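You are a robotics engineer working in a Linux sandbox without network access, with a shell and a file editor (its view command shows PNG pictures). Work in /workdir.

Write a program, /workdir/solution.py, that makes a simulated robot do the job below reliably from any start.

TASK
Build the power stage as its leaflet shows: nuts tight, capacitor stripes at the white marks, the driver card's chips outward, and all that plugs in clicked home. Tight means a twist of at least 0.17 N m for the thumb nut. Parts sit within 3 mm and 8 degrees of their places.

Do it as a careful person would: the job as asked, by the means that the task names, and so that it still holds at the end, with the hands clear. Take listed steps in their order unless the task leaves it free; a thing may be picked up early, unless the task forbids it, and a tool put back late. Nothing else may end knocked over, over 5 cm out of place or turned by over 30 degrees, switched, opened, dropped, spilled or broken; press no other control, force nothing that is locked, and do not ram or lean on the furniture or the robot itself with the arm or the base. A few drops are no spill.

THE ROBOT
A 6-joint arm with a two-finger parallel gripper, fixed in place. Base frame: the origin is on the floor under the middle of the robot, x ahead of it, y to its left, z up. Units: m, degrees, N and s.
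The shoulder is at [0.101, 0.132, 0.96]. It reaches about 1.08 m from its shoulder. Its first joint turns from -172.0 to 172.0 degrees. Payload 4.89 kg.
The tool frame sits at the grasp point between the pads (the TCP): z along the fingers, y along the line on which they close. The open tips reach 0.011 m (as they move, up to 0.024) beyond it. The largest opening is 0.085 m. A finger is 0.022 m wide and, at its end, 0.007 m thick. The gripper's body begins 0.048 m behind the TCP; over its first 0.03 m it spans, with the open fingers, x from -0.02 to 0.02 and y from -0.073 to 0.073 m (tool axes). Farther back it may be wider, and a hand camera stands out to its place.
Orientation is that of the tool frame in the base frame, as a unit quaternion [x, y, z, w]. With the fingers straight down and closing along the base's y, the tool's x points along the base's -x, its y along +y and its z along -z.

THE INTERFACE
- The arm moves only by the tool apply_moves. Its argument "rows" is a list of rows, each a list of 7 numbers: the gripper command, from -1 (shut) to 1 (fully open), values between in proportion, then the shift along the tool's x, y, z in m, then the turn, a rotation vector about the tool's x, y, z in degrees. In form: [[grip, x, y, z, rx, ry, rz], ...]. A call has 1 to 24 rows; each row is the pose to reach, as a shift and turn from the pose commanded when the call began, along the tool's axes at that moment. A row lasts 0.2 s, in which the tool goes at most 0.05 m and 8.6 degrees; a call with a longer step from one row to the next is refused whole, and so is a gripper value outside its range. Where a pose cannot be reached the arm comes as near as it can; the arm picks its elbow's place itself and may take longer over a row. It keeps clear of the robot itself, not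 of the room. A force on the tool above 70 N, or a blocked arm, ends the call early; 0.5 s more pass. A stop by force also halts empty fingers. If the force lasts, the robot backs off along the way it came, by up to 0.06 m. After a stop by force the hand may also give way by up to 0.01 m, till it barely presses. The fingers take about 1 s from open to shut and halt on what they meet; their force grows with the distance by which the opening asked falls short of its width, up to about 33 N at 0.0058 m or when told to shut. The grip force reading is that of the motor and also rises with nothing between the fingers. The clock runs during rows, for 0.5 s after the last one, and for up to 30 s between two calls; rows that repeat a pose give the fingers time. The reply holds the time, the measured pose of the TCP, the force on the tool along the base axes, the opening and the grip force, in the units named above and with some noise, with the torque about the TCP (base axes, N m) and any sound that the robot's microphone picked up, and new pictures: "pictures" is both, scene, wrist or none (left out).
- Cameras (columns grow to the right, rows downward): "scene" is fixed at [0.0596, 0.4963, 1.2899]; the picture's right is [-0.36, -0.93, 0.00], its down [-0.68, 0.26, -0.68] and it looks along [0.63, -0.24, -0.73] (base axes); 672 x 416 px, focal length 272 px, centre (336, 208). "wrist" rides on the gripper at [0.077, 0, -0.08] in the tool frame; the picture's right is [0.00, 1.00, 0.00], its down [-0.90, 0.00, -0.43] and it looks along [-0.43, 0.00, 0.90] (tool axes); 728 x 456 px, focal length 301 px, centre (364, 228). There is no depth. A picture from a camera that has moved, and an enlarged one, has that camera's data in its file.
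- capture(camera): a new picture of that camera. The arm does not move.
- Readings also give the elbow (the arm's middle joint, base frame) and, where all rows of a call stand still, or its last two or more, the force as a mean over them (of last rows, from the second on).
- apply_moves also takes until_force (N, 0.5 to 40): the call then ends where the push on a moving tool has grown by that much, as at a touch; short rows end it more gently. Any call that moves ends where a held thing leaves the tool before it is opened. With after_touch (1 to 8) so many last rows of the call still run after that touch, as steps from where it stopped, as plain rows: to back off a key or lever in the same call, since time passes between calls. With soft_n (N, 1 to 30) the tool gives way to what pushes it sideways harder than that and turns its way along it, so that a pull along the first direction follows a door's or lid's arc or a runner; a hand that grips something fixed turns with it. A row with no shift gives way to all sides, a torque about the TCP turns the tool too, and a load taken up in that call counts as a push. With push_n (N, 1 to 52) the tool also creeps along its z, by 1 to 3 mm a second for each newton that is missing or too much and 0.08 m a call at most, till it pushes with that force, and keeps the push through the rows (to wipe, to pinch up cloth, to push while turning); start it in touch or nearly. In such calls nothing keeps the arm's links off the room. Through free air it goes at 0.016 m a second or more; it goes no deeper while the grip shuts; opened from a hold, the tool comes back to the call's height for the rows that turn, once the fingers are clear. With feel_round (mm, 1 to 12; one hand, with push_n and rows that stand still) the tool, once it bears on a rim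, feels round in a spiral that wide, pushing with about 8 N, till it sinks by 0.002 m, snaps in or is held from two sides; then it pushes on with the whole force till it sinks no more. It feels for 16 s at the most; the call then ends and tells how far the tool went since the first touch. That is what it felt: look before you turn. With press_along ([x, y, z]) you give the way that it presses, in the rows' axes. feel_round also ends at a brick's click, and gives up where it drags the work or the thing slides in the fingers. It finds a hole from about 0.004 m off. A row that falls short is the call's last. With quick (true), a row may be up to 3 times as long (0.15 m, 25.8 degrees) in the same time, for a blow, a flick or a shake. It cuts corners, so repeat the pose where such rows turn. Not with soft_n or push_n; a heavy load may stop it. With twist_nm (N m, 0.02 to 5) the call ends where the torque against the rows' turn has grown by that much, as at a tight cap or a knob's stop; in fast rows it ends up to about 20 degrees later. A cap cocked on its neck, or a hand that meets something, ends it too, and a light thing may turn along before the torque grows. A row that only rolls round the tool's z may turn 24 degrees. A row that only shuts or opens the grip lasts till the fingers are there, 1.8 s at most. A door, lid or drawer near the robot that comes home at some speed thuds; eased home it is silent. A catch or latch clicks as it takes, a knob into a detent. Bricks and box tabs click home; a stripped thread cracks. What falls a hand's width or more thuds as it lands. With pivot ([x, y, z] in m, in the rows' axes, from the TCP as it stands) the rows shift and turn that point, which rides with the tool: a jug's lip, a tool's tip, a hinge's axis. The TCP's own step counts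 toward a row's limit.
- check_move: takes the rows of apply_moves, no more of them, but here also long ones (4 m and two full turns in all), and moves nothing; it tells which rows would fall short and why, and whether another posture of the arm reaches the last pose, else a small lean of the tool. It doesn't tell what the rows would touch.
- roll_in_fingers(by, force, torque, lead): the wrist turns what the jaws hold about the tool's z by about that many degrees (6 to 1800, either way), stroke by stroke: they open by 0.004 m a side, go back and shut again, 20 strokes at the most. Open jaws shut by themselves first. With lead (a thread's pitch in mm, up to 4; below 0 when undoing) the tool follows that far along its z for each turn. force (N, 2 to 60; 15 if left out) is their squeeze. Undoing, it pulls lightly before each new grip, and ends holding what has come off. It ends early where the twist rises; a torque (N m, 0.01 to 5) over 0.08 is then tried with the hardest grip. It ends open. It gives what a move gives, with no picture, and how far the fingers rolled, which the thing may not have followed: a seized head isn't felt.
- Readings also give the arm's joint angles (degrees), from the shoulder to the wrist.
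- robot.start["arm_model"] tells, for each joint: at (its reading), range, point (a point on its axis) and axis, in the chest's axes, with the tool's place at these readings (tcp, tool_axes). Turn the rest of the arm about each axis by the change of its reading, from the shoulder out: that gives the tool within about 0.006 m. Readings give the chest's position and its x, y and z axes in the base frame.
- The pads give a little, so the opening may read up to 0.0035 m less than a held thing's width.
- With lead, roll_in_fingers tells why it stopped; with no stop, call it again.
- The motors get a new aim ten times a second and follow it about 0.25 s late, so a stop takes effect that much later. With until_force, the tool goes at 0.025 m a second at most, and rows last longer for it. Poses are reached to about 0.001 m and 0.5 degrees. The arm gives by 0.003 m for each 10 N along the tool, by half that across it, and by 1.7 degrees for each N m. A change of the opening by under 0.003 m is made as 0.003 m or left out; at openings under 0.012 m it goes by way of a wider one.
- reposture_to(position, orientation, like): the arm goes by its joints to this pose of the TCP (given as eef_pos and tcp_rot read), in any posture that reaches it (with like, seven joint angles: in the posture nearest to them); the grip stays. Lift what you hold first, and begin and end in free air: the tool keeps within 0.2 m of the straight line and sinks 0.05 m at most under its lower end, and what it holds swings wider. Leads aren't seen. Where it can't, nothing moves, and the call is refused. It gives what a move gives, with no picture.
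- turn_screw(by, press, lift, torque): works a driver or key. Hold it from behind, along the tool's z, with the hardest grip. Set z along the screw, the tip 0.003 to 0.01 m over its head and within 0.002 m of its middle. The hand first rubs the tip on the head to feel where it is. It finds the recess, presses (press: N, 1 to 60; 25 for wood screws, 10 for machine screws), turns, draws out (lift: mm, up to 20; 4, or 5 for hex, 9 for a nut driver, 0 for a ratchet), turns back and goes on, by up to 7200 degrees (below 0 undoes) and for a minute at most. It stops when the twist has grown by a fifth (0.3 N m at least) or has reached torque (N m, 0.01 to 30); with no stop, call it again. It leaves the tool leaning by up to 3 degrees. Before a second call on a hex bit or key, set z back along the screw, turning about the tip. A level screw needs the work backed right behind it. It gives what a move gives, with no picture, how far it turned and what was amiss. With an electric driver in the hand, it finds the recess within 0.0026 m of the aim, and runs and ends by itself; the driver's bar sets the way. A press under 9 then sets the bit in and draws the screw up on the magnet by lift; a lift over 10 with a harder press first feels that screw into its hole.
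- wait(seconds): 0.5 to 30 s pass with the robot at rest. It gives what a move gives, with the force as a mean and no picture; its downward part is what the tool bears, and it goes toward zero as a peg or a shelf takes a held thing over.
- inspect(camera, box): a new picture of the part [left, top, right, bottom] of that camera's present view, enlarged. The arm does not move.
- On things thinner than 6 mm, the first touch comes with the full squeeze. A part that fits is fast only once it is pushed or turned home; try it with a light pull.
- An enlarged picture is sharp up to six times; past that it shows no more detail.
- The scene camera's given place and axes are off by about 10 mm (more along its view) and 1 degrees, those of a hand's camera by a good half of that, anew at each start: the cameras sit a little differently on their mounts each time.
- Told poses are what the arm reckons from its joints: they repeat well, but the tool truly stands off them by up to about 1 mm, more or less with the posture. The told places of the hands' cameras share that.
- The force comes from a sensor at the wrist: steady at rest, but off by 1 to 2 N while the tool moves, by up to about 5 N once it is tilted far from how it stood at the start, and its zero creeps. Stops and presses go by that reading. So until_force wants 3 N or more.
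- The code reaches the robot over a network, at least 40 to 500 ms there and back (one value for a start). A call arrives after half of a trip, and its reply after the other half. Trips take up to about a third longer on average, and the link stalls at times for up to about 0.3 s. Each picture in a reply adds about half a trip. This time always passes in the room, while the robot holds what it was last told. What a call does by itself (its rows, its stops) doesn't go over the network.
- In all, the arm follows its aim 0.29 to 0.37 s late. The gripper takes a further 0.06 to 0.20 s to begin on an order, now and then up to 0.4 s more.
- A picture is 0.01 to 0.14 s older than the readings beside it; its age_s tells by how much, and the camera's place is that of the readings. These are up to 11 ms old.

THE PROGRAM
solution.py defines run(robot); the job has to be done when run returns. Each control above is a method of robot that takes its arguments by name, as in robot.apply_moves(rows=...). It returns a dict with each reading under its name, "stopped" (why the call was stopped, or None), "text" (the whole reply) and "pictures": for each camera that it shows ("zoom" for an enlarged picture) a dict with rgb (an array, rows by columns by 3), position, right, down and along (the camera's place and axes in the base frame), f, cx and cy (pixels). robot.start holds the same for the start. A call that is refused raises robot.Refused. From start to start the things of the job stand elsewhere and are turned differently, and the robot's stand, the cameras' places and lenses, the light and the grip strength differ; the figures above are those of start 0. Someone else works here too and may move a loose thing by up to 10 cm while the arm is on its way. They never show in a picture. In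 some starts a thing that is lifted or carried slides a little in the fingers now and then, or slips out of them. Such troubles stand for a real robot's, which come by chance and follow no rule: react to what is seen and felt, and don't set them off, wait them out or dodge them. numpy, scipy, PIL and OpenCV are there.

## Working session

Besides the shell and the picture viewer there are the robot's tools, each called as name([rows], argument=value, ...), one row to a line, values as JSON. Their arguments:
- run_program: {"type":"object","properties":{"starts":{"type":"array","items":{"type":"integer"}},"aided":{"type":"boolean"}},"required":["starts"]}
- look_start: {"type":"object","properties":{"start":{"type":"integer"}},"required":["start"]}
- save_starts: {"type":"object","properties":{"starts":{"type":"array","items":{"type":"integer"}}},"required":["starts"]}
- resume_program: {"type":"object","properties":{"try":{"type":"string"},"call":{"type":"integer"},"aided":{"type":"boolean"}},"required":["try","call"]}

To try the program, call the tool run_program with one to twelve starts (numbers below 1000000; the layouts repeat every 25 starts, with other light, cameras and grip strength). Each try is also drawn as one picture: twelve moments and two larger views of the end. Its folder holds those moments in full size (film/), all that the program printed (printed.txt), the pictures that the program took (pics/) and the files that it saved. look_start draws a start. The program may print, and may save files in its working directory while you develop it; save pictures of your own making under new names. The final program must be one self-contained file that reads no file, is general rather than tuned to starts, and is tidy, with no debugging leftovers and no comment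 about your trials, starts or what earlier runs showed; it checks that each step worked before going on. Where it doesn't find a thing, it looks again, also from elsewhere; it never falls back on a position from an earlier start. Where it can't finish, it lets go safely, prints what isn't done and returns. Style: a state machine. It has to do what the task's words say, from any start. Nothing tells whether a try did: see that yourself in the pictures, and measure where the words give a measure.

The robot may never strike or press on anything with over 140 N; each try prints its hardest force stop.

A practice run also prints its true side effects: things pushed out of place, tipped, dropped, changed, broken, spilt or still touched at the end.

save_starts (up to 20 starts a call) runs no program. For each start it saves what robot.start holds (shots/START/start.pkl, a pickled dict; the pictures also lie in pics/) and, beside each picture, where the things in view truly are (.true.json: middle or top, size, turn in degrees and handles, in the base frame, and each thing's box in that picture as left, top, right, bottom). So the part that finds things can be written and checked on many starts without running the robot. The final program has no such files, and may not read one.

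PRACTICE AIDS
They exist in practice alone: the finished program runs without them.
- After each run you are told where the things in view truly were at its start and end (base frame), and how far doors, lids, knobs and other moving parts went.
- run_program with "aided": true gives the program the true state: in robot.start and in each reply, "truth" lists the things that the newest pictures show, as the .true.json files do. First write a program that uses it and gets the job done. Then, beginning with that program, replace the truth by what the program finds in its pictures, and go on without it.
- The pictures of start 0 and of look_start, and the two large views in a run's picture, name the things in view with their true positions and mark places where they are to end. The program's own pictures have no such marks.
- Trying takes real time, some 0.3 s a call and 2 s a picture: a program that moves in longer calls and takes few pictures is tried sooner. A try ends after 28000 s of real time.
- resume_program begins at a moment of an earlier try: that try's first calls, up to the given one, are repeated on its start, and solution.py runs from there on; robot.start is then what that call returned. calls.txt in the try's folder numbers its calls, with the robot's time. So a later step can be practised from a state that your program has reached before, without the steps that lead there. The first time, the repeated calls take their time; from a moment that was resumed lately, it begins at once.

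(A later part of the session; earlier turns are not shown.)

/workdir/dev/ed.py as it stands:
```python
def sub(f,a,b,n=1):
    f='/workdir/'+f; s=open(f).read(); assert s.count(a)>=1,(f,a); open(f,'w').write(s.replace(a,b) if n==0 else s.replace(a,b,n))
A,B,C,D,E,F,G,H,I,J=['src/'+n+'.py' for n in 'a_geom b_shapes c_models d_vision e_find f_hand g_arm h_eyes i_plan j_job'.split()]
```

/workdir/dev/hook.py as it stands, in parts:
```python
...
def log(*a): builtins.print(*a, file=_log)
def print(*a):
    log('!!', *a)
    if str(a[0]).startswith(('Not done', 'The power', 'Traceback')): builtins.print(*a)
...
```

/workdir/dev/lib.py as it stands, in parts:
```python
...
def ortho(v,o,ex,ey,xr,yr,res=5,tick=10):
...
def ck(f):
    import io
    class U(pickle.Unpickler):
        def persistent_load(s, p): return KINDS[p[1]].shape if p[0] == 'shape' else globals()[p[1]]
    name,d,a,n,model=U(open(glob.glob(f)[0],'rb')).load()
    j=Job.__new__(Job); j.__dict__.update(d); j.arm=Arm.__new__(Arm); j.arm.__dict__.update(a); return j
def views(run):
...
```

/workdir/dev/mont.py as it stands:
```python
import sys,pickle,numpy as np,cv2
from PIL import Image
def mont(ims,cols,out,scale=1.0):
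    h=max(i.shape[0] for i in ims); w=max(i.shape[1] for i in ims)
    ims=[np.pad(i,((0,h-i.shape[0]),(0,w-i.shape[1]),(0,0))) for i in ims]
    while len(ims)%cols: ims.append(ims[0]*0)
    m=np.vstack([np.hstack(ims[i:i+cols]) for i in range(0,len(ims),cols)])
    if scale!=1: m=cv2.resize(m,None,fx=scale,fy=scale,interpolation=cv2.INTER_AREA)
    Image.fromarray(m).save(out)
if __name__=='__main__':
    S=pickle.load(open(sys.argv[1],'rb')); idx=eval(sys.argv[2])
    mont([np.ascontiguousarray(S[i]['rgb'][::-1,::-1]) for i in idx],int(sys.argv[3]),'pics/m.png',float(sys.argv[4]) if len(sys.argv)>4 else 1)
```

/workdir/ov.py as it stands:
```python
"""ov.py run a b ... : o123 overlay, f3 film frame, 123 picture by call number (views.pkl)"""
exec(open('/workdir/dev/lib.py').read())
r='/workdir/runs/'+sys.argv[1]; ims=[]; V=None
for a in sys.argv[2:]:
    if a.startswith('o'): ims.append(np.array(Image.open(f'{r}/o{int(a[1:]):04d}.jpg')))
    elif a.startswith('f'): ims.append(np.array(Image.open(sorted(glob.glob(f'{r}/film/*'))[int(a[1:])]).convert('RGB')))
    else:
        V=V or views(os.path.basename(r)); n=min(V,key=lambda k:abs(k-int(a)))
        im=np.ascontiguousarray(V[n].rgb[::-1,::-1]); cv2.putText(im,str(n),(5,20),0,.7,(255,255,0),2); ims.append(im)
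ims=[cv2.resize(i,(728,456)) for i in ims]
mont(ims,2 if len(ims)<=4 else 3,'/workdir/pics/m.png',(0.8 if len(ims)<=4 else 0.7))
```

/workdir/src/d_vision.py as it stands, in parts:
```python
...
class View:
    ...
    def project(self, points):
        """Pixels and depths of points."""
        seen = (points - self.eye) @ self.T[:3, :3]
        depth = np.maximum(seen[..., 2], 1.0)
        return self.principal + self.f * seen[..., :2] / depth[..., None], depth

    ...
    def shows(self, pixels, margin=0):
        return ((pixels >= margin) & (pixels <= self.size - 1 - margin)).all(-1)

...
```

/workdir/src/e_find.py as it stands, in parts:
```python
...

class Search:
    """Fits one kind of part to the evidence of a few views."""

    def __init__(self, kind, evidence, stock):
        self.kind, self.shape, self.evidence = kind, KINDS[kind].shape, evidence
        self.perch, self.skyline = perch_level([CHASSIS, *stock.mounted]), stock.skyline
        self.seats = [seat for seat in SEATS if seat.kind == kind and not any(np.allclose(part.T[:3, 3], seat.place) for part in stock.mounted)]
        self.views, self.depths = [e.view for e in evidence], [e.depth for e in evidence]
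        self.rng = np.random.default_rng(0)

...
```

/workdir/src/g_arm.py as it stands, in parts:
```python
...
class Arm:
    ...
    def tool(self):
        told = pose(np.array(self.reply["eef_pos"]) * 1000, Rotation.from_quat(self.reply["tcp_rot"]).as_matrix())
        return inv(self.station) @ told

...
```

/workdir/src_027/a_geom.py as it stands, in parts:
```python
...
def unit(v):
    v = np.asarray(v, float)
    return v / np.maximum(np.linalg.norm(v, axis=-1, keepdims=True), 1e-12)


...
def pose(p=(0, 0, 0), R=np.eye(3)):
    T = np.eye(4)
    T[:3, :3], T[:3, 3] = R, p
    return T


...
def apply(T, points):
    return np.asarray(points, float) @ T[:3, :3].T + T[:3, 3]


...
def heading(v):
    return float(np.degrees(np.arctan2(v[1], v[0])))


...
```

```bash
cd /workdir && cat mk.py dev/hook.py dev/x_drop.py; python3 mk.py ck=045_start39:276 "stop=red bar"
```

```text
"""mk.py [final] [ck=027_start44:759,...] [stop=expr|kind] [patch=code] [extra=file]"""
import sys,glob,base64,re
a=dict(x.split('=',1) if '=' in x else (x,1) for x in sys.argv[1:])
s=''.join(open(f).read() for f in sorted(glob.glob('/workdir/src/*.py')))
if 'final' not in a:
    R={}
    for c in a['ck'].split(',') if 'ck' in a else ():
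        r,n=c.split(':'); t=re.findall(rf'^#{n} t(\d+) ',open(f'/workdir/runs/{r}/log.txt').read(),re.M)[-1]
        R[int(t)]=base64.b64encode(open(f'/workdir/runs/{r}/ck{int(n):04d}.pkl','rb').read())
    if a.get('stop')=='kind': a['stop']='s.seat.kind != s.first'; a['patch']='j.first=j.seat.kind;'+a.get('patch','')
    s+=f"\nRESUME={R!r}\nSTOP={a.get('stop')!r}\nPATCH={a.get('patch')!r}\nVERBOSE={'v' in a}\n"+open('/workdir/dev/hook.py').read()
    if 'extra' in a: s+='\n'+open(a['extra']).read()
compile(s,'solution.py','exec'); open('/workdir/solution.py','w').write(s)


# ======== development hooks
import pickle, time, os, builtins, traceback
np.set_printoptions(suppress=True, linewidth=200, precision=2)
_log = open('log.txt', 'w', buffering=1)
def log(*a): builtins.print(*a, file=_log)
def print(*a):
    log('!!', *a)
    if str(a[0]).startswith(('Not done', 'The power', 'Traceback')): builtins.print(*a)
LIMIT = 1100
class Proxy:
    def __init__(s, r): s.r, s.start, s.Refused, s.n, s.arm = r, r.start, r.Refused, 0, None
    def __getattr__(s, name):
        def call(**k):
            s.n += 1
            if s.n > LIMIT: raise RuntimeError('call limit')
            out = getattr(s.r, name)(**k)
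            if name not in ('inspect', 'capture') and s.arm is not None:
                opts = {a: b for a, b in k.items() if a not in ('rows', 'press_along')}
                extra = {a: b for a, b in out.items() if not a.startswith('stopped') and a not in ('stopped','text','t','eef_pos','tcp_rot','contact_force','mean force','wrist_torque','grip_width','gripper_force','joint angles','elbow','pictures','chest position','chest axes','truth',"joints allow a turn about the tool's z of")}
                p = apply(inv(s.arm.station), np.array(out['eef_pos']) * 1000)
                if opts or out['stopped'] or extra or np.linalg.norm(out['contact_force']) > 6:
                    log(f"   #{s.n} {name} {opts} p{p} F{s.arm.station[:3,:3].T @ out['contact_force']} w{out['grip_width']*1000:.1f} {(out['stopped'] or '').replace('the force on the tool changed by as much as', 'F')[:170]} {extra or ''}")
                if name == 'roll_in_fingers' and VERBOSE: log(out['wrist_torque'], out['text'].split('1.0]]')[-1])
            return out
        return call
def _over(v, bs, name, depth=None):
    im = v.rgb.copy()
    for b in bs:
        for p in v.project(apply(b.T, Outline(v, b, depth).rows[:, :3]))[0]:
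            cv2.circle(im, (int(p[0] * 16), int(p[1] * 16)), 10, (255, 0, 255), -1, cv2.LINE_AA, 4)
    cv2.imwrite(name, np.ascontiguousarray(im[::-1, ::-1, ::-1]))
def _pp(T): return f"{T[:3,3]} r{rotvec(T[:3,:3])}"
_picture = Arm.picture
def picture(s, *a, **k):
    v = _picture(s, *a, **k); s.last = v; v.n = s.robot.n
    with open('views.pkl', 'ab') as f: pickle.dump(dict(n=v.n, f=v.f, pr=v.principal, T=v.T, tool=s.tool, w=s.opening), f)
    return v
Arm.picture = picture
_sight = Job.sight
def sight(s, *a):
    before = s.held.T.copy()
    try: return _sight(s, *a)
    finally:
        d = s.held.T @ inv(before)
        log(f"   sight #{s.arm.last.n} moved {apply(s.held.T, s.held.shape.middle) - apply(before, s.held.shape.middle)} r{rotvec(d[:3,:3])} e{s.held.edges:.2f}")
        _over(s.arm.last, [Body(s.held.shape, s.arm.tool @ s.held.T)] + ([CHASSIS] if s.move.seated else []), f'o{s.arm.last.n:04d}.jpg')
Job.sight = sight
_off = Job.seat_offset
def seat_offset(s, v):
    o = _off(s, v); log('   offset', o); return o
Job.seat_offset = seat_offset
_rate = Search.rate
def rate(s, part):
    Search.last = _rate(s, part); return part
Search.rate = rate
_seen = Job.seen
def seen(s, part, views, *a):
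    out = _seen(s, part, views, *a); f = Search.last
    log(f"   seen {part.kind} #{views[-1].n} {'ok' if out else 'NO'} d{f.centre - part.centre} r{gap(f.T, part.T)[1]:.1f} e{f.edges:.2f} c{f.colour:.2f} a{f.area / f.shape.least_area:.2f}")
    if not out: _over(views[-1], [f], f'o{views[-1].n:04d}.jpg')
    return out
Job.seen = seen
_letgo = Job.let_go
def let_go(s, *a):
    if s.held is not None: log('   let go at', _pp(s.arm.tool @ s.held.T))
    return _letgo(s, *a)
Job.let_go = let_go
_settle = Arm.settle
def settle(s, T, *a):
    n = s.robot.n; _settle(s, T, *a); log(f'   settle x{s.robot.n - n} err {s.tool[:3,3] - T[:3,3]} {gap(s.tool, T)[1]:.2f}')
Arm.settle = settle
def _dump(j, state):
    d = {k: v for k, v in j.__dict__.items() if k not in ('robot', 'arm')}; d['views'] = []
    a = {k: v for k, v in j.arm.__dict__.items() if k not in ('robot', 'reply', 'last')}
    shapes = {id(k.shape): n for n, k in KINDS.items()}
    class P(pickle.Pickler):
        def persistent_id(s, o):
            if isinstance(o, Shape): return ('shape', shapes[id(o)])
            if isinstance(o, type) and globals().get(o.__name__) is o and o.__module__ == __name__: return ('class', o.__name__)
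    with open(f'ck{j.robot.n:04d}.pkl', 'wb') as f: P(f).dump((state.name, d, a, j.robot.n, j.robot.start['arm_model']))
def _load(data):
    import io
    class U(pickle.Unpickler):
        def persistent_load(s, p): return KINDS[p[1]].shape if p[0] == 'shape' else globals()[p[1]]
    return U(io.BytesIO(data)).load()
_step = Job.step
def step(s, state):
    if state.name not in ('FIND_BENCH', 'CALIBRATE'):
        try: _dump(s, state)
        except Exception as e: log('dump failed', e)
    log(f"#{s.robot.n} t{s.arm.reply.get('t', 0):.0f} {state.name} {s.seat.kind if s.seat else ''}")
    if STOP and s.seat and eval(STOP): return None
    t0 = time.process_time(); nxt = _step(s, state); t0 = time.process_time() - t0
    if t0 > 20: log(f'   cpu {t0:.0f}')
    if state.name == 'INSERT' and s.held: log(f'   height {s.height():.1f}')
    if state.name == 'CALIBRATE': log('   station', s.arm.station.tolist(), 'mount', _pp(s.arm.mount))
    if state.name in ('SURVEY', 'SEARCH'): log('   ', '; '.join(f'{p.kind} {p.centre.round()} {angle(p.T[:3,2],Z):.0f}' for p in s.stock.loose), [k for k in KINDS if s.stock.missing(k)])
    if state.name == 'LOCATE' and nxt is State.GRASP and s.move.goal is None: log('   snatch', s.part.centre, s.move.grip.hold.width, slant(s.part.T @ s.move.grip.T))
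    elif state.name == 'LOCATE' and nxt is State.GRASP:
        p, m = s.part, s.move
        log(f'   {p.kind} {p.centre} tilt {angle(p.T[:3,2],Z):.1f} e{p.edges:.2f} c{p.colour:.2f} -> w{m.grip.hold.width} o{m.opening:.0f} {slant(p.T@m.grip.T):.0f}>{slant(m.goal@m.grip.T):.0f} cost {m.cost:.0f} goal {m.goal[:3,3]}')
    if state.name == 'GRASP' and s.held: log(f'   w{s.arm.opening} held {_pp(s.held.T @ s.move.grip.T)} at {s.part.centre}')
    return nxt
Job.step = step
def run(robot):
    r = Proxy(robot); state = State.FIND_BENCH
    if RESUME:
        import base64
        name, d, a, r.n, model = _load(base64.b64decode(RESUME[min(RESUME, key=lambda t: abs(t - robot.start['t']))]))
        j = Job.__new__(Job); j.__dict__.update(d); j.robot = r; j.arm = Arm.__new__(Arm); j.arm.__dict__.update(a); j.arm.robot = r; j.arm.reply = robot.start
        r.start = dict(robot.start, arm_model=model); state = State[name]
        if PATCH: exec(PATCH, globals(), dict(j=j))
    else: j = Job(r)
    r.arm = j.arm
    try: j.run(state)
    except Exception: print(traceback.format_exc())
# deliberate drops, to practise the recovery
import random
DROP_P = 0.5
_rnd = random.Random(int(time.time() * 1000) % 100000 + os.getpid())
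_state = dict(job=None, at=None, done=set())
_grasp = Job.lift
def lift(s):
    _state['at'] = None; nxt = _grasp(s); _state['job'] = s
    if s.held is not None and id(s.seat) not in _state['done'] and (nxt is State.ALIGN or _rnd.random() < 0.3):
        _state['done'].add(id(s.seat))
        if _rnd.random() < DROP_P: _state['at'] = _rnd.choice([('travel', _rnd.uniform(0.1, 0.7)), ('travel', _rnd.uniform(0.6, 1)), ('travel', 1), ('settle', 1), ('settle', 1)]) if nxt is State.ALIGN else ('travel', _rnd.uniform(0.1, 1))
    return nxt
Job.lift = lift
def _drop(a):
    j = _state['job']; log('!! DROP', j.held.kind, _state['at'], (a.tool @ j.held.T @ pose(j.held.shape.middle))[:3, 3].round()); _state['at'] = None
    a.grip(min(a.opening + 7, OPEN)); a.run([a.tool] * 2); a.move(shifted(a.tool, 15 * Z)); a.grip(0)
    raise Trouble('dropped on purpose')
_travel = Arm.travel
def travel(a, goal, room, held=None):
    if held is None or not _state['at'] or _state['at'][0] != 'travel': return _travel(a, goal, room, held)
    poses = a.route(goal, room, held); a.follow(poses[:max(1, round(len(poses) * _state['at'][1]))]); _drop(a)
Arm.travel = travel
_settle2 = Arm.settle
def settle(a, T, *k):
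    if not _state['at'] or _state['at'][0] != 'settle': return _settle2(a, T, *k)
    a.move(shifted(T, _rnd.uniform(0, 15) * Z)); _drop(a)
Arm.settle = settle
_finish = Job.finish
def finish(s):
    seat = s.seat
    if seat is None or seat.part is not None or seat not in s.seats: return _finish(s)
    log('!! GIVE UP', seat.kind)
    if s.held: s.put_aside()
    early = ('plate', 'module')
    s.seats = [x for x in s.seats if x is not seat and not (seat.kind in early and x.part is None and x.kind in early + ('nut', 'red bar', 'blue bar'))]
    s.troubles, s.tried, s.searched, s.seat = 0, [], [0] * 0, None
    s.steps = 0
    return State.CHOOSE
Job.finish = finish
LIMIT = 1500
```

```bash
cd /workdir && python3 mk.py ck=045_start39:276 stop=kind
```

```text
(no output)
```

resume_program(try="045_start39", call=276)

```text
start 39: the program ran to its end; ended at 1333 s after 50 calls; force stops 0; side effects: none; picture: runs/047_start39/film.png
truly, at the start (base frame, m): pink insulator plate middle [0.401, 0.656, 0.759], turned -45.0 degrees; white switching module middle [0.298, 0.546, 0.769], turned -41.0 degrees; pink insulator plate middle [0.348, 0.709, 0.759], turned -45.0 degrees; white switching module middle [0.208, 0.619, 0.769], turned -137.0 degrees; small square fan middle [0.326, 0.781, 0.78], turned 27.0 degrees; thumb nut middle [0.269, 0.46, 0.76], turned -92.0 degrees; thumb nut middle [0.354, 0.4, 0.76], turned -131.0 degrees; thumb nut middle [0.432, 0.403, 0.76], turned 18.0 degrees; thumb nut middle [0.444, 0.329, 0.76], turned 5.0 degrees; red bus bar middle [0.556, 0.267, 0.766], turned -45.0 degrees; blue bus bar middle [0.525, 0.235, 0.766], turned -45.0 degrees; striped capacitor middle [0.638, 0.157, 0.775], turned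 -95.0 degrees; striped capacitor middle [0.705, 0.11, 0.768], turned 160.0 degrees; striped capacitor middle [0.74, 0.04, 0.768], turned 89.0 degrees; main transformer middle [0.755, 0.26, 0.772], turned 162.0 degrees; orange start relay middle [0.771, 0.089, 0.761], turned 160.0 degrees
truly, at the end (base frame, m): pink insulator plate middle [0.531, 0.468, 0.797], turned -45.0 degrees; white switching module middle [0.532, 0.468, 0.817], turned 135.0 degrees; pink insulator plate middle [0.488, 0.51, 0.797], turned 135.0 degrees; white switching module middle [0.488, 0.51, 0.817], turned 135.0 degrees; small square fan middle [0.326, 0.781, 0.78], turned 27.0 degrees; thumb nut middle [0.517, 0.539, 0.823], turned 60.0 degrees; thumb nut middle [0.503, 0.44, 0.823], turned 17.0 degrees; thumb nut middle [0.56, 0.497, 0.823], turned 83.0 degrees; thumb nut middle [0.461, 0.482, 0.823], turned -160.0 degrees; red bus bar middle [0.556, 0.267, 0.766], turned -45.0 degrees; blue bus bar middle [0.525, 0.235, 0.766], turned -45.0 degrees; striped capacitor middle [0.638, 0.157, 0.775], turned -95.0 degrees; striped capacitor middle [0.705, 0.11, 0.768], turned 160.0 degrees; striped capacitor middle [0.74, 0.04, 0.768], turned 89.0 degrees; main transformer middle [0.756, 0.261, 0.772], turned 162.0 degrees; orange start relay middle [0.771, 0.089, 0.761], turned 160.0 degrees
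```

```bash
cd /workdir && grep -n "capacitor" runs/044_start41/log.txt | tail -60; ls runs/044_start41 | grep -v "^ck\|^o0\|^o1"
```

```text
581:#662 t2010 INSERT capacitor
584:#663 t2013 PRESS capacitor
587:#666 t2020 CHECK capacitor
588:   seen capacitor #667 ok d[-0.28  0.    0.64] r0.1 e0.93 c2.25 a1.22
589:#667 t2020 CHOOSE capacitor
590:#667 t2020 LOCATE capacitor
591:   capacitor [ 414.95 -189.56   18.03] tilt 88.5 e0.90 c2.46 -> w35 o49 29>60 cost 58 goal [ 314.91 -119.95    0.  ]
592:#671 t2029 GRASP capacitor
593:   seen capacitor #673 ok d[-0.52  0.2  -0.02] r0.0 e0.92 c1.43 a1.17
597:#677 t2044 LIFT capacitor
599:#678 t2046 SET_DOWN capacitor
604:#684 t2064 LOCATE capacitor
605:   capacitor [ 314.84 -119.44   25.7 ] tilt 0.5 e0.91 c2.69 -> w35 o49 1>0 cost 0 goal [72.  0. 18.]
606:#688 t2072 GRASP capacitor
607:   seen capacitor #690 ok d[-0.02  0.17  0.02] r0.0 e0.83 c2.56 a1.22
611:#694 t2087 LIFT capacitor
613:#695 t2089 ALIGN capacitor
614:!! DROP capacitor ('travel', 0.6115993431362677) [141. -34. 134.]
616:#700 t2099 RECOVER capacitor
618:#702 t2104 CHOOSE capacitor
619:#702 t2104 SEARCH capacitor
620:    transformer [266. -45.  28.] 1; relay [ 389. -147.    7.] 90; fan [-394. -165.   29.] 1; card [310.  59.  27.] 7; nut [527. 194.  15.] 20; capacitor [ 233. -118.   16.] 90; capacitor [ 117. -150.   18.] 90 []
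621:#706 t2110 CHOOSE capacitor
622:#706 t2110 LOCATE capacitor
623:   capacitor [ 116.36 -148.7    17.83] tilt 89.1 e0.87 c2.79 -> w35 o49 21>70 cost 64 goal [-239.92 -119.94    0.  ]
624:#710 t2119 GRASP capacitor
625:   seen capacitor #713 ok d[-0.11 -0.72  0.04] r0.0 e0.93 c1.03 a1.32
629:#717 t2138 LIFT capacitor
631:#718 t2140 SET_DOWN capacitor
636:#724 t2158 LOCATE capacitor
637:   capacitor [-238.67 -118.8    26.03] tilt 0.4 e0.82 c2.38 -> w35 o49 0>0 cost 0 goal [72.  0. 18.]
638:#728 t2166 GRASP capacitor
639:   seen capacitor #730 ok d[ 0.28 -0.34 -0.  ] r0.0 e0.83 c2.32 a1.22
643:#734 t2182 LIFT capacitor
645:#735 t2184 ALIGN capacitor
652:#743 t2200 INSERT capacitor
655:#744 t2202 PRESS capacitor
658:#747 t2210 CHECK capacitor
659:   seen capacitor #748 ok d[-0.55 -0.15  0.85] r0.2 e0.89 c2.04 a1.22
660:#748 t2210 CHOOSE capacitor
661:#748 t2210 LOCATE capacitor
662:   capacitor [ 231.42 -117.16   18.15] tilt 89.4 e0.87 c2.75 -> w35 o49 30>60 cost 60 goal [ 284.92 -119.94    0.  ]
663:#752 t2216 GRASP capacitor
664:   seen capacitor #755 ok d[ 0.63 -0.4  -0.01] r0.1 e0.87 c0.62 a1.23
668:#759 t2235 LIFT capacitor
670:#760 t2237 SET_DOWN capacitor
675:#767 t2257 LOCATE capacitor
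676:   capacitor [ 284.28 -119.39   25.97] tilt 0.6 e0.86 c2.46 -> w35 o49 1>0 cost 0 goal [ 72. -48.  18.]
677:#771 t2265 GRASP capacitor
678:   seen capacitor #773 ok d[0.03 0.23 0.02] r0.0 e0.86 c2.54 a1.22
682:#777 t2282 LIFT capacitor
684:#778 t2284 ALIGN capacitor
691:#785 t2298 INSERT capacitor
694:#786 t2301 PRESS capacitor
697:#789 t2308 CHECK capacitor
698:   seen capacitor #790 ok d[-0.6   0.04  0.86] r0.1 e0.81 c2.10 a1.22
699:#790 t2308 CHOOSE capacitor
890:   seen capacitor #986 ok d[ 0.42 -0.03  1.02] r0.4 e0.63 c1.97 a2.00
891:   seen capacitor #986 ok d[0.31 0.69 0.46] r0.5 e0.64 c2.24 a1.73
892:   seen capacitor #986 ok d[0.47 0.55 0.39] r1.4 e0.51 c2.42 a1.66
calls.txt
film
film.png
log.txt
pics
printed.txt
solution.py
views.pkl
```

```bash
cd /workdir && sed -n 676,700p runs/044_start41/log.txt; sed -n 560,590p runs/044_start41/log.txt; sed -n 880,900p runs/044_start41/log.txt; python3 ov.py 044_start41 790 986 773
```

```text
   capacitor [ 284.28 -119.39   25.97] tilt 0.6 e0.86 c2.46 -> w35 o49 1>0 cost 0 goal [ 72. -48.  18.]
#771 t2265 GRASP capacitor
   seen capacitor #773 ok d[0.03 0.23 0.02] r0.0 e0.86 c2.54 a1.22
   #775 apply_moves {'until_force': 7} p[ 283.67 -120.17   57.73] F[-0.35 -0.07  0.7 ] w48.8  
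   #776 apply_moves {'until_force': 7} p[ 284.03 -118.68   51.13] F[-0.57 -0.57  1.1 ] w48.8  
   w35.0 held [-0. -0. -0.] r[0. 0. 0.] at [ 284.3  -119.16   25.99]
#777 t2282 LIFT capacitor
   #778 apply_moves {'until_force': 10} p[ 284.45 -118.82   73.63] F[-0.64 -0.49 -0.5 ] w34.8  
#778 t2284 ALIGN capacitor
   sight #780 moved [-0.3   0.47 -0.03] r[0.   0.11 0.  ] e0.74
   offset [-0.3   0.4   0.33]
   settle x1 err [ 0.73 -0.34 -0.09] 0.39
   sight #782 moved [ 0.13 -0.26 -0.02] r[-0.04  0.03  0.  ] e0.71
   offset [-0.17  0.04  0.2 ]
   settle x3 err [ 0.   -0.99 -0.03] 0.43
#785 t2298 INSERT capacitor
   #786 apply_moves {'until_force': 6} p[ 72.13 -47.97  70.93] F[-0.78  0.21  1.5 ] w34.4 stopped in row 9: F was asked; the commanded pose now lies on the row's line, as far along as the tool got 
   height 2.3
#786 t2301 PRESS capacitor
   #787 apply_moves {'until_force': 28} p[ 71.64 -48.04  69.63] F[-0.42 -0.71  2.9 ] w34.4 stopped in row 12: F was asked; the commanded pose now lies on the row's line, as far along as the tool got {'heard': 'snap'}
   let go at [ 71.58 -48.27  18.97] r[-0.26  0.05  0.1 ]
#789 t2308 CHECK capacitor
   seen capacitor #790 ok d[-0.6   0.04  0.86] r0.1 e0.81 c2.10 a1.22
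#790 t2308 CHOOSE capacitor
#790 t2308 LOCATE relay
#638 t1955 SET_DOWN capacitor
   sight #640 moved [ 0.04  0.55 -0.  ] r[ 0.09 -0.28  0.03] e0.83
   #641 apply_moves {'until_force': 6} p[354.6  -98.9   49.73] F[-0.35 -0.35 -0.1 ] w34.4  
   #642 apply_moves {'until_force': 4} p[354.89 -99.33  42.63] F[-0.28  0.    1.6 ] w34.4 stopped in row 8: F was asked; the commanded pose now lies on the row's line, as far along as the tool got 
   let go at [345.08 -90.28  -0.78] r[ -0.19  -0.03 -89.99]
#644 t1968 LOCATE capacitor
   capacitor [345.13 -90.83  26.09] tilt 0.1 e0.85 c2.57 -> w35 o49 0>0 cost 0 goal [72. 48. 18.]
#648 t1976 GRASP capacitor
   seen capacitor #650 ok d[ 0.24  0.64 -0.  ] r0.0 e0.87 c2.27 a1.22
   #652 apply_moves {'until_force': 7} p[345.63 -90.63  57.23] F[-1.13  0.    0.7 ] w48.8  
   #653 apply_moves {'until_force': 7} p[344.99 -90.13  52.53] F[-1.2  -0.49  0.7 ] w48.8  
   w34.0 held [ 0.  0. -0.] r[0. 0. 0.] at [345.37 -90.19  26.08]
#654 t1994 LIFT capacitor
   #655 apply_moves {'until_force': 10} p[345.27 -90.13  74.43] F[-0.5  -0.35 -0.7 ] w34.4  
#655 t1996 ALIGN capacitor
   sight #657 moved [-0.41  0.13 -0.03] r[ 0.02 -0.02 -0.02] e0.80
   offset [-0.16  0.21  0.32]
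   settle x1 err [0.03 0.13 0.11] 0.60
   sight #659 moved [-0.01 -0.05 -0.04] r[ 0.02  0.07 -0.01] e0.78
   offset [-0.09  0.08  0.26]
   settle x3 err [0.15 0.14 0.22] 0.41
#662 t2010 INSERT capacitor
   #663 apply_moves {'until_force': 6} p[71.95 47.7  71.83] F[-0.57 -0.71  1.3 ] w34.4 stopped in row 10: F was asked; the commanded pose now lies on the row's line, as far along as the tool got 
   height 1.9
#663 t2013 PRESS capacitor
   #664 apply_moves {'until_force': 28} p[71.45 47.34 70.73] F[-0.92 -1.34  2.9 ] w34.4 stopped in row 13: F was asked; the commanded pose now lies on the row's line, as far along as the tool got {'heard': 'snap'}
   let go at [71.44 48.01 18.77] r[-0.15  0.14 -0.03]
#666 t2020 CHECK capacitor
   seen capacitor #667 ok d[-0.28  0.    0.64] r0.1 e0.93 c2.25 a1.22
#667 t2020 CHOOSE capacitor
#667 t2020 LOCATE capacitor
#982 t2702 CHOOSE fan
#982 t2702 INSPECT fan
   seen module #986 NO d[-0.33  0.43  0.57] r1.2 e0.46 c0.07 a2.07
   seen module #990 ok d[0.1  0.3  0.13] r0.2 e0.64 c0.25 a1.82
   seen module #986 ok d[0.46 0.51 0.81] r0.2 e0.49 c0.75 a2.72
   seen nut #986 ok d[-0.1   0.05  0.05] r0.1 e0.74 c2.11 a2.06
   seen nut #986 ok d[-0.16 -0.1   0.27] r0.3 e0.73 c1.69 a2.10
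   seen nut #986 ok d[-0.09  0.13  0.04] r0.2 e0.84 c1.94 a1.94
   seen red bar #986 ok d[0.08 0.01 0.45] r0.4 e0.70 c2.73 a3.38
   seen blue bar #986 ok d[0.01 0.22 0.45] r0.6 e0.71 c2.36 a3.26
   seen capacitor #986 ok d[ 0.42 -0.03  1.02] r0.4 e0.63 c1.97 a2.00
   seen capacitor #986 ok d[0.31 0.69 0.46] r0.5 e0.64 c2.24 a1.73
   seen capacitor #986 ok d[0.47 0.55 0.39] r1.4 e0.51 c2.42 a1.66
   seen relay #986 ok d[0.58 0.46 0.35] r0.3 e0.74 c1.50 a1.27
   seen transformer #986 ok d[0.25 0.12 0.02] r0.7 e0.71 c2.18 a2.05
   seen card #986 ok d[ 0.79 -0.46  0.39] r0.5 e0.51 c1.38 a1.23
   seen fan #986 ok d[ 0.19  0.4  -0.58] r0.4 e0.67 c2.40 a2.14
#990 t2718 FINISH fan
!! The power stage is built.
```

View /workdir/pics/m.png

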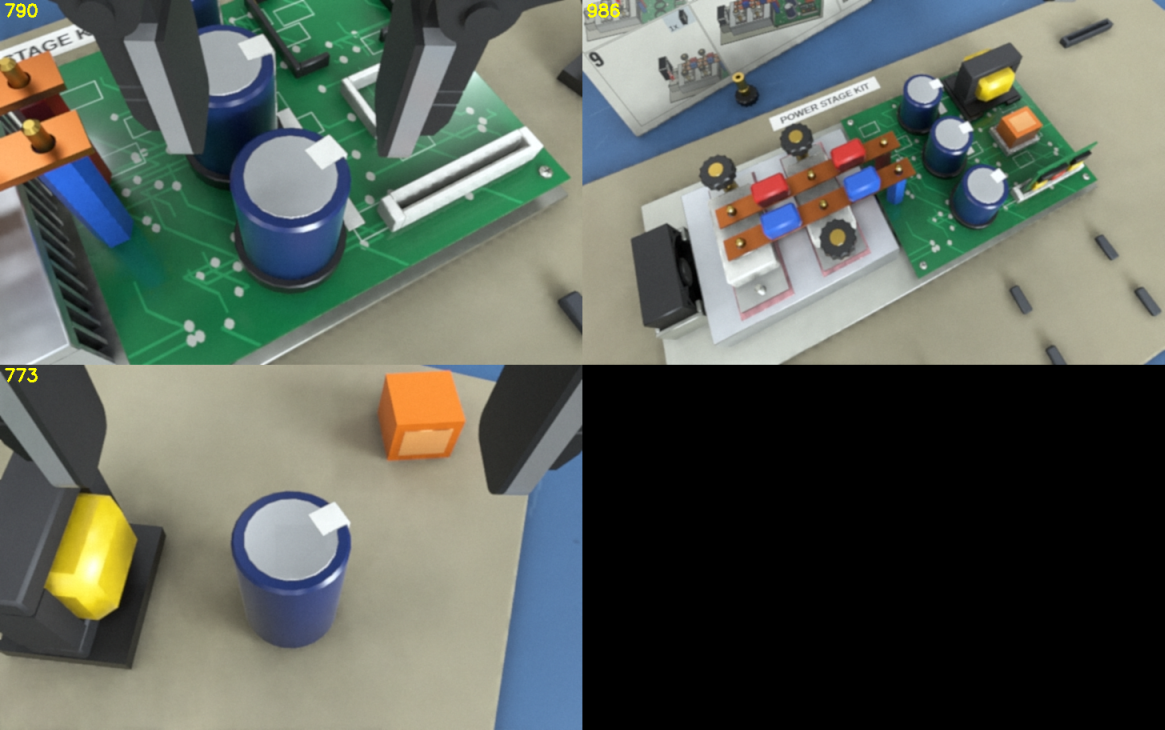

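```bash
cd /workdir && cat dev/lib.py; cat src/d_vision.py
```

```text
import os; os.environ["OMP_NUM_THREADS"]=os.environ["OPENBLAS_NUM_THREADS"]="1"
import glob,pickle,sys,time,os
for _f in sorted(glob.glob('/workdir/src/*.py')): exec(compile(open(_f).read(),_f,'exec'))
from PIL import Image
sys.path.insert(0,'/workdir/dev')
from mont import mont
np.set_printoptions(suppress=True,linewidth=170,precision=3)
RUNS=(0,2,3,4,5,7,8,9,13,15,16,17)
def over(v,bs,depth=None,sc=1,col=(255,0,255)):
    im=cv2.resize(v.rgb,None,fx=sc,fy=sc,interpolation=cv2.INTER_CUBIC)
    for b in bs:
        for p in v.project(apply(b.T,Outline(v,b,depth).rows[:,:3]))[0]: cv2.circle(im,(int(((p[0]+.5)*sc-.5)*16),int(((p[1]+.5)*sc-.5)*16)),14,col,-1,cv2.LINE_AA,4)
    return np.ascontiguousarray(im[::-1,::-1])
def ortho(v,o,ex,ey,xr,yr,res=5,tick=10):
    xs=np.arange(xr[0],xr[1],1/res); ys=np.arange(yr[1],yr[0],-1/res)
    P=np.array(o)+xs[None,:,None]*np.array(ex)+ys[:,None,None]*np.array(ey)
    uv=v.project(P)[0].astype(np.float32)
    im=cv2.remap(v.rgb,uv[...,0],uv[...,1],cv2.INTER_CUBIC)
    ov=im.copy()
    for x in range(int(np.ceil(xr[0]/tick))*tick,int(xr[1]),tick):
        k=round((x-xr[0])*res); cv2.line(ov,(k,0),(k,im.shape[0]),(255,0,255),1); cv2.putText(im,str(x),(k+2,11),0,.4,(255,255,0),1); cv2.putText(ov,str(x),(k+2,11),0,.4,(255,255,0),1)
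    for y in range(int(np.ceil(yr[0]/tick))*tick,int(yr[1]),tick):
        k=round((yr[1]-y)*res); cv2.line(ov,(0,k),(im.shape[1],k),(255,0,255),1); cv2.putText(im,str(y),(2,k-2),0,.4,(255,255,0),1); cv2.putText(ov,str(y),(2,k-2),0,.4,(255,255,0),1)
    return cv2.addWeighted(im,.6,ov,.4,0)
def load(n):
    S=pickle.load(open(f'/workdir/runs/008_start{n}/shots.pkl','rb')); st,m=pickle.load(open('/workdir/dev/cal8.pkl','rb'))[n]; V=[]
    for s in S:
        v=View(s); v.T=inv(st)@v.told@m; v.tag=s['tag']; v.tool=inv(st)@pose(np.array(s['eef'])*1000,Rotation.from_quat(s['rot']).as_matrix()); V.append(v)
    return V,[(t['name'],apply(inv(st),np.array(t['centre'])*1000),wrap(t['yaw']-heading(st[:3,0])),t['tilt']) for t in S[0]['start']]
KN=['plate','module','plate','module','fan','nut','nut','nut','nut','red bar','blue bar','capacitor','capacitor','capacitor','transformer','relay']
def mkview(s):
    v=View.__new__(View); v.rgb=s['rgb']; v.f=s['f']; v.principal=s['pr']; v.size=np.array(v.rgb.shape[1::-1]); v.T=v.told=s['T']; v.likelihood=None
    v.hand=[Body(fingers_shape(s['w']),s['tool'])]; v.tool=s['tool']; return v
NAME={'pink insulator plate':'plate','white switching module':'module','small square fan':'fan','thumb nut':'nut','red bus bar':'red bar','blue bus bar':'blue bar','striped capacitor':'capacitor','main transformer':'transformer','orange start relay':'relay'}
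def ck(f):
    import io
    class U(pickle.Unpickler):
        def persistent_load(s, p): return KINDS[p[1]].shape if p[0] == 'shape' else globals()[p[1]]
    name,d,a,n,model=U(open(glob.glob(f)[0],'rb')).load()
    j=Job.__new__(Job); j.__dict__.update(d); j.arm=Arm.__new__(Arm); j.arm.__dict__.update(a); return j
def views(run):
    r='/workdir/runs/'+run; f=open(r+'/views.pkl','rb'); out={}; L=[]
    while True:
        try: L.append(pickle.load(f))
        except EOFError: break
    P=sorted(glob.glob(r+'/pics/*_zoom.png'),key=lambda p:int(os.path.basename(p).split('_')[0]))[-len(L):]
    class D(dict):
        def __getitem__(s,n):
            d,p=dict.__getitem__(s,n); d['rgb']=np.array(Image.open(p).convert('RGB')); return mkview(d)
    return D({d['n']:(d,p) for d,p in zip(L,P)})


# ---------------------------------------------------------------- pictures

class View:
    """A picture, with the pose T of its camera (x right, y down, z along) and the pose that the robot told."""

    def __init__(self, picture):
        self.rgb, self.f = np.ascontiguousarray(picture["rgb"], np.uint8), picture["f"]
        self.principal = np.array([picture["cx"], picture["cy"]]) - 0.5
        self.size = np.array(self.rgb.shape[1::-1])
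        axes = np.column_stack([picture[k] for k in ("right", "down", "along")])
        self.T = self.told = pose(np.array(picture["position"]) * 1000, Rotation.from_matrix(axes).as_matrix())
        self.hand, self.likelihood = [], None

    @property
    def eye(self):
        return self.T[:3, 3]

    def project(self, points):
        """Pixels and depths of points."""
        seen = (points - self.eye) @ self.T[:3, :3]
        depth = np.maximum(seen[..., 2], 1.0)
        return self.principal + self.f * seen[..., :2] / depth[..., None], depth

    def grain(self, point):
        """The size of a pixel at the point."""
        return float(self.project(point)[1] / self.f)

    def shows(self, pixels, margin=0):
        return ((pixels >= margin) & (pixels <= self.size - 1 - margin)).all(-1)

    def margin(self, point):
        """How far inside the picture's border a point lies, in mm."""
        pixel = self.project(point)[0]
        return min(*pixel, *(self.size - pixel)) * self.grain(point)

    def frames(self, body):
        return self.margin(body.centre) > 0.5 * body.shape.radius

    def rays(self, pixels):
        """The step for each mm of depth behind the pixels."""
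        return (pixels - self.principal) / self.f @ self.T[:3, :2].T + self.T[:3, 2]

    def on_level(self, pixels, z):
        rays = self.rays(pixels)
        return self.eye + rays * ((z - self.eye[2]) / np.minimum(rays[..., 2:], -1e-3))

    @cached_property
    def features(self):
        """Brightness and two colour differences, on a log scale."""
        red, green, blue = cv2.split(np.log(cv2.GaussianBlur(self.rgb.astype(np.float32), (0, 0), 0.8) + 25))
        return cv2.merge([(red + green + blue) * 0.27, (red - green) * 1.2, (blue - green) * 1.2])

    def render(self, bodies):
        """Depth and colour index of the bodies and of the robot's hand, at half the picture's size."""
        columns, rows = self.size // 2
        u = ((2 * np.arange(columns) + 0.5 - self.principal[0]) / self.f).astype(np.float32)
        v = ((2 * np.arange(rows) + 0.5 - self.principal[1]) / self.f).astype(np.float32)
        nearness, colour = np.full((rows, columns), 1e-5, np.float32), np.full((rows, columns), COLOUR_INDEX["other"])
        for body in [*bodies, *self.hand]:
            T = inv(self.T) @ body.T
            for solid in body.shape.solids:
                points, window = apply(T, solid.points), np.s_[:, :]
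                if points[:, 2].min() > 1:
                    pixels = (self.principal + self.f * points[:, :2] / points[:, 2:]) / 2
                    (left, top), (right, bottom) = np.clip([pixels.min(0), pixels.max(0) + 2], 0, (columns, rows)).astype(int)
                    window = np.s_[top:bottom, left:right]
                planes = solid.planes @ inv(T)
                front = planes[:, 3] > 0
                if not nearness[window].size or not front.any():
                    continue
                a, b, c = (-planes[:, :3] / (planes[:, 3:] + 1e-9)).T.astype(np.float32)[:, :, None, None]
                cuts = a * u[window[1]] + (b * v[window[0], None] + c)
                entry = cuts[front].min(0)
                hit = (entry > cuts[~front].max(0)) & (entry > nearness[window])
                nearness[window][hit], colour[window][hit] = entry[hit], COLOUR_INDEX[solid.colour]
        return 1 / nearness, colour


def lookup(image, pixels):
    """Values of a half-size image at pixels of the whole picture."""
    column = np.clip((pixels[..., 0] + 0.5) * 0.5, 0, image.shape[1] - 1).astype(np.int32)
    row = np.clip((pixels[..., 1] + 0.5) * 0.5, 0, image.shape[0] - 1).astype(np.int32)
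    return image[row, column]


# ---------------------------------------------------------------- fitting by edges

class Outline:
    """The edges of a body that a view should show, to be matched with those of its picture."""

    def __init__(self, view, body, depth=None):
        self.view, self.body = view, body
        rows, owner = body.shape.edges
        toward = apply(inv(body.T), view.eye) - rows[:, :3]
        first, second = (toward * rows[:, 6:9]).sum(1) > 0, (toward * rows[:, 9:]).sum(1) > 0
        crease = ((rows[:, 6:9] * rows[:, 9:]).sum(1) < 0.5) | (owner < 0)
        rows = rows[(first != second) | (first & second & crease)]
        lifted = apply(body.T, rows[:, :3] + 0.03 * (rows[:, 6:9] + rows[:, 9:]))
        pixels, far = view.project(lifted)
        seen = view.shows(pixels, 4)
        if depth is not None:
            seen &= lookup(depth, pixels) > far - 4
        seen[seen] = ~body.hides(lifted[seen], view.eye)
        self.rows = rows[seen]

    def match(self, reach):
        """For each edge point: its place, the way across the edge, the offset found that way, and a weight."""
        view, T = self.view, self.body.T
        points = apply(T, self.rows[:, :3])
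        if not len(points):
            return points, points, np.zeros(0), np.zeros(0)
        pixels, depth = view.project(points)
        along = unit(view.project(points + 0.1 * self.rows[:, 3:6] @ T[:3, :3].T)[0] - pixels)
        across, scale = along[:, ::-1] * (1, -1), depth / view.f
        span = min(int(2.2 * reach / np.median(scale)), 60) + 3
        steps, profile = np.arange(-span, span + 1), 0
        for side in (-1.5, 0, 1.5):
            at = (pixels[:, None] + steps[:, None] * across[:, None] + side * along[:, None]).astype(np.float32)
            profile += cv2.remap(view.features, at, None, cv2.INTER_LINEAR, borderMode=cv2.BORDER_REPLICATE) / 3
        slope = np.linalg.norm(profile[:, 2:] - profile[:, :-2], axis=2)
        before, here, after = slope[:, :-2], slope[:, 1:-1], slope[:, 2:]
        merit = (here >= after) * (here > before) * np.sqrt(here) * np.exp(-0.5 * (steps[2:-2] * scale[:, None] / reach) ** 2)
        best = np.arange(len(points)), merit.argmax(1)
        bend = np.minimum(before[best] - 2 * here[best] + after[best], -1e-6)
        offset = steps[2:-2][best[1]] + np.clip(0.5 * (before[best] - after[best]) / bend, -0.5, 0.5)
        weight = np.clip((here[best] - 0.03) / 0.12, 0, 1) * (merit[best] > 0)
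        way = np.column_stack([across, -((pixels - view.principal) * across).sum(1) / view.f]) @ view.T[:3, :3].T
        return points, way, offset * scale, weight


def jacobian(points, way, centre):
    """How far points move along their ways with a twist about the centre."""
    return np.hstack([way, np.radians(np.cross(points - centre, way))])


def robust_step(A, offset, weight, reach, stiffness, slack=0):
    """The step that best takes up the offsets, against springs that are stretched by slack already."""
    x = np.zeros(A.shape[1])
    for _ in range(4):
        w = weight / (1 + ((offset - A @ x) / (0.5 * reach)) ** 2)
        x = np.linalg.solve(A.T @ (A * w[:, None]) + stiffness, A.T @ (w * offset) - stiffness @ (slack + 0 * x))
    return x


def springs(shift, turn, along=np.eye(3), about=np.eye(3), lever=np.zeros(3)):
    """The stiffness that holds a fit to its prior, from the spreads expected along and about axes at a lever from its middle."""
    M = np.block([[along.T, along.T @ np.radians(np.cross(np.eye(3), lever)).T], [np.zeros((3, 3)), about.T]])
    return M.T @ np.diag(1 / np.square([*shift, *turn])) @ M


def fit_edges(body, views, depths=None, reaches=(2, 2, 1.5, 1, 1, 0.6, 0.6, 0.4), prior=None):
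    """Moves the body onto its edges in the views; returns the share of the edges that were met.

    A prior is the expected pose with the stiffness that holds the body to it.
    """
    for k, reach in enumerate(reaches):
        if k % 3 == 0:
            outlines = [Outline(view, body, depth) for view, depth in zip(views, depths or [None] * len(views))]
        points, way, offset, weight = map(np.concatenate, zip(*(outline.match(reach) for outline in outlines)))
        if len(points) < 12:
            return 0.0
        centre, stiffness, slack = body.centre, np.diag([0.3] * 3 + [0.03] * 3), 0
        if prior:
            expected, stiffness = prior
            slack = np.r_[centre - apply(expected, body.shape.middle), rotvec(body.T[:3, :3] @ expected[:3, :3].T)]
        step = robust_step(jacobian(points, way, centre), offset, weight, reach, stiffness, slack)
        body.T = pose(centre) @ twist(step) @ pose(-centre) @ body.T
    return float(np.mean(weight * (np.abs(offset) < max(0.45, reaches[-1]))))


def calibrate(views, station, mount):
    """The station's pose and the correction of the camera's mount, from views that each stand fitted to the chassis."""
    marks = np.array([(x, y, 30) for x in (-150, 180) for y in (-70, 70)])

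    def unpack(x):
        return station @ twist(np.r_[x[:3], 0, 0, x[3]]), mount @ twist(x[4:])

    def misfit(x):
        place, correction = unpack(x)
        errors = [(apply(inv(view.told @ correction) @ place, marks) - apply(inv(view.T), marks)) * (1, 1, 0.4) for view in views]
        return np.r_[np.ravel(errors), 0.02 * x[4:], place[2, 3] - BOARD_HEIGHT]

    result = optimize.least_squares(misfit, np.zeros(10), loss="soft_l1", f_scale=0.4)
    return *unpack(result.x), float(np.sqrt(np.mean(result.fun ** 2)))
```

```bash
cd /workdir && cat > dev/t_cap.py <<'EOF'
exec(open('/workdir/dev/lib.py').read())
V=views('044_start41'); ims=[]
for n,c,z in ((790,(72,-48),68.5),(986,(72,-48),68.5),(986,(72,0),68.5),(986,(72,48),68.5),(773,(284.3,-119.2),50.5),(782,(72,-48),78.5)):
    im=ortho(V[n],(*c,z),X,Y,(-25,25),(-25,25),8); ims.append(im)
Image.fromarray(np.vstack([np.hstack(ims[:3]),np.hstack(ims[3:])])).save('pics/m.png')
j=ck('runs/044_start41/ck0771.pkl'); print(heading(j.part.T[:3,0]))
EOF
python3 dev/t_cap.py
```

```text
-42.85160771619447
```

View /workdir/pics/m.png

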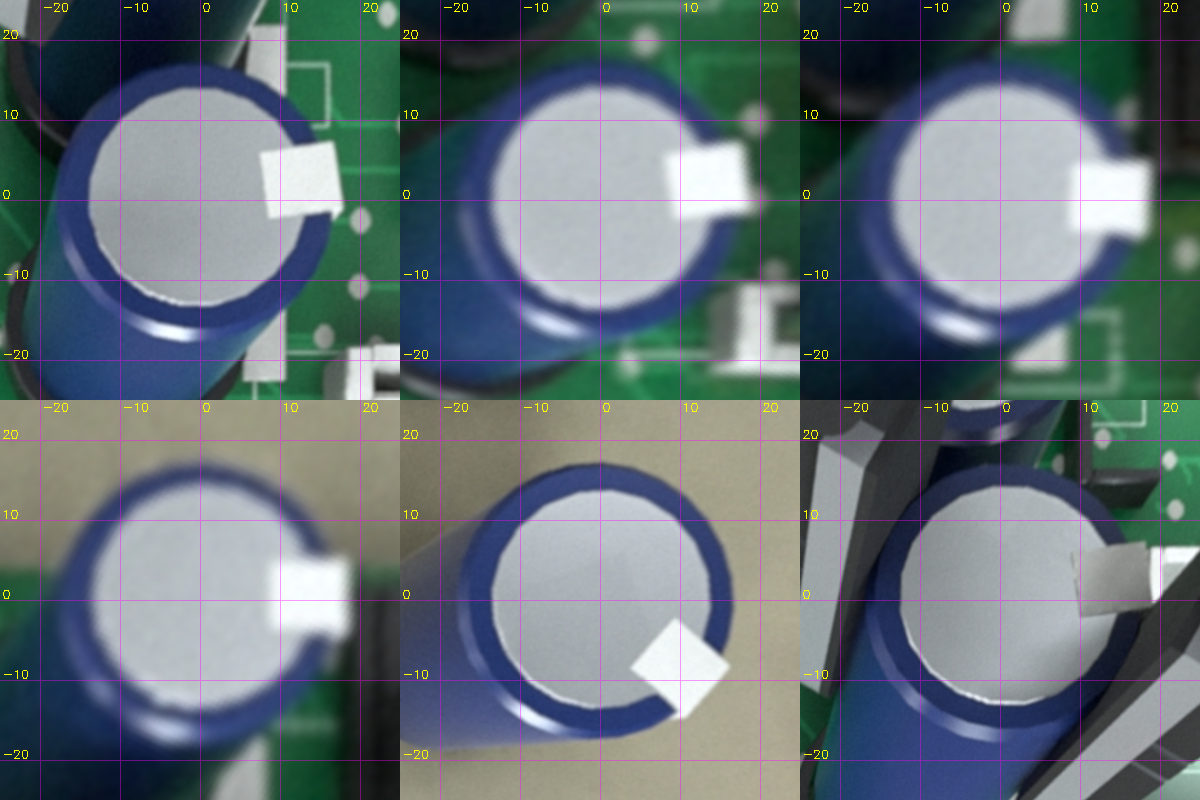

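```bash
cd /workdir && cat > /tmp/e.py <<'EOF'
exec(open('/workdir/dev/ed.py').read())
sub(E,'''class Search:
''','''def stripe_turn(T, views):
    """How far round from where its pose has it a capacitor's stripe shows on its top; 0 where no view shows that."""
    turns, blueness = np.arange(-70, 71), []
    ring = apply(T, [[(r * np.cos(a), r * np.sin(a), 50.2) for a in np.radians(turns)] for r in (14.6, 15.2, 15.8)])
    for view in views:
        pixels = view.project(ring)[0]
        if unit(view.eye - ring[1, 70]) @ T[:3, 2] > 0.4 and view.shows(pixels).all():
            blueness.append(cv2.remap(view.features, pixels.astype(np.float32), None, cv2.INTER_LINEAR).mean(0) @ (0, -1, 1))
    if not blueness:
        return 0
    rise = np.convolve(np.mean(blueness, axis=0), np.repeat([1, 0, -1], (7, 1, 7)) / 7, "valid")
    flanks = np.minimum(-rise[:-32], rise[32:])
    return turns[23 + np.argmax(rise[32:] - rise[:-32] + flanks)] if flanks.max() > 0.15 else 0


class Search:
''')
EOF
python3 /tmp/e.py
cat > dev/t_cap.py <<'EOF'
exec(open('/workdir/dev/lib.py').read())
import re
for r in sorted(glob.glob('runs/0[234]*_start*')):
    if not os.path.exists(r+'/views.pkl') or not os.path.exists(r+'/log.txt'): continue
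    L=open(r+'/log.txt').read()
    out=[]
    try: V=views(os.path.basename(r))
    except Exception as e: continue
    for m in re.finditer(r'^#(\d+) t\d+ INSERT capacitor\n(?:.*\n){1,9}?#(\d+) t\d+ CHECK capacitor\n   seen capacitor #(\d+) ok d\[(.*?)\]',L,re.M):
        try:
            j=ck(f'{r}/ck{int(m[1]):04d}.pkl')
            n=max(k for k in V.keys() if k<=int(m[1])); v=V[n]
            a=stripe_turn(v.tool@j.held.T,[v])
            d=np.array(m[4].split(),float)
            b=stripe_turn(pose(np.array(j.seat.place)+d),[V[int(m[3])]])
            out.append((int(a),int(b)))
        except Exception as e: out.append(repr(e)[:30])
    if out: print(r,out)
EOF
python3 dev/t_cap.py
```

```text
runs/022_start10 [(3, 3), (2, 3), (2, 1)]
runs/022_start12 [(1, 1), (2, 1), (2, 1)]
runs/022_start14 [(3, 2), (1, 1), (1, 1)]
runs/022_start15 [(2, 2), (2, 2), (1, 0)]
runs/022_start2 [(2, 3), (4, 3), (1, 2)]
runs/022_start3 [(2, 0), (4, 4), (1, 0)]
runs/022_start5 [(1, 0), (2, 2), (0, 0)]
runs/022_start7 [(0, 1), (1, 0), (1, 1)]
runs/022_start8 [(1, 1), (1, 1), (1, 1)]
runs/022_start9 [(1, 1), (1, 0), (1, 0)]
runs/026_start0 [(1, 0), (1, 1), (0, 0)]
runs/026_start1 [(2, 1), (2, 2), (3, 2)]
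runs/026_start11 [(2, 1), (0, 1), (1, 2)]
runs/026_start13 [(3, 3), (2, 3), (4, 5)]
runs/026_start16 [(1, 1), (2, 1), (2, 1)]
runs/026_start17 [(0, 0), (3, 2), (1, 0)]
runs/026_start18 [(2, 2), (1, 1), (2, 2)]
runs/026_start4 [(2, 2), (2, 1), (3, 2)]
runs/026_start6 [(1, 1), (2, 2), (1, 1)]
runs/027_start26 [(1, 1), (2, 2), (2, 2)]
runs/027_start28 [(1, 1), (-1, -1), (0, 0)]
runs/027_start32 [(0, 1), (2, 1), (1, 1), (1, 0)]
runs/027_start34 [(0, 0), (-1, 0), (0, 0)]
runs/027_start37 [(0, 1)]
runs/027_start42 [(1, 0), (2, 2), (1, 0)]
runs/027_start43 [(3, 3), (3, 2), (0, -3)]
runs/027_start44 [(3, 1), (2, 1), (1, 1)]
runs/037_start25 [(1, 2), (1, 2)]
runs/037_start27 [(3, 3), (1, 0), (2, 1)]
runs/037_start29 [(3, 1), (1, 1), (1, 1)]
runs/037_start30 [(2, 1), (1, 2), (0, 0)]
runs/037_start31 [(2, 2), (2, 3), (1, 1)]
runs/037_start33 [(2, 1), (1, 0), (2, 2)]
runs/037_start35 [(2, 1), (1, 0), (2, 1)]
runs/037_start36 [(2, 2), (0, 1), (0, 1)]
runs/044_start38 [(3, 2), (0, 1)]
runs/044_start39 [(1, 2), (0, 1), (1, 0)]
runs/044_start40 [(1, 2), (2, 1), (1, 0)]
runs/044_start41 [(2, 1), (1, 0), (9, 9)]
runs/044_start53 [(2, 2), (1, 0), (0, 0)]
runs/044_start57 [(0, 0), (1, 1), (1, 0)]
runs/044_start59 [(1, 1), (0, 1), (0, 0)]
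runs/044_start62 [(1, 1), (0, 1), (6, 4)]
```

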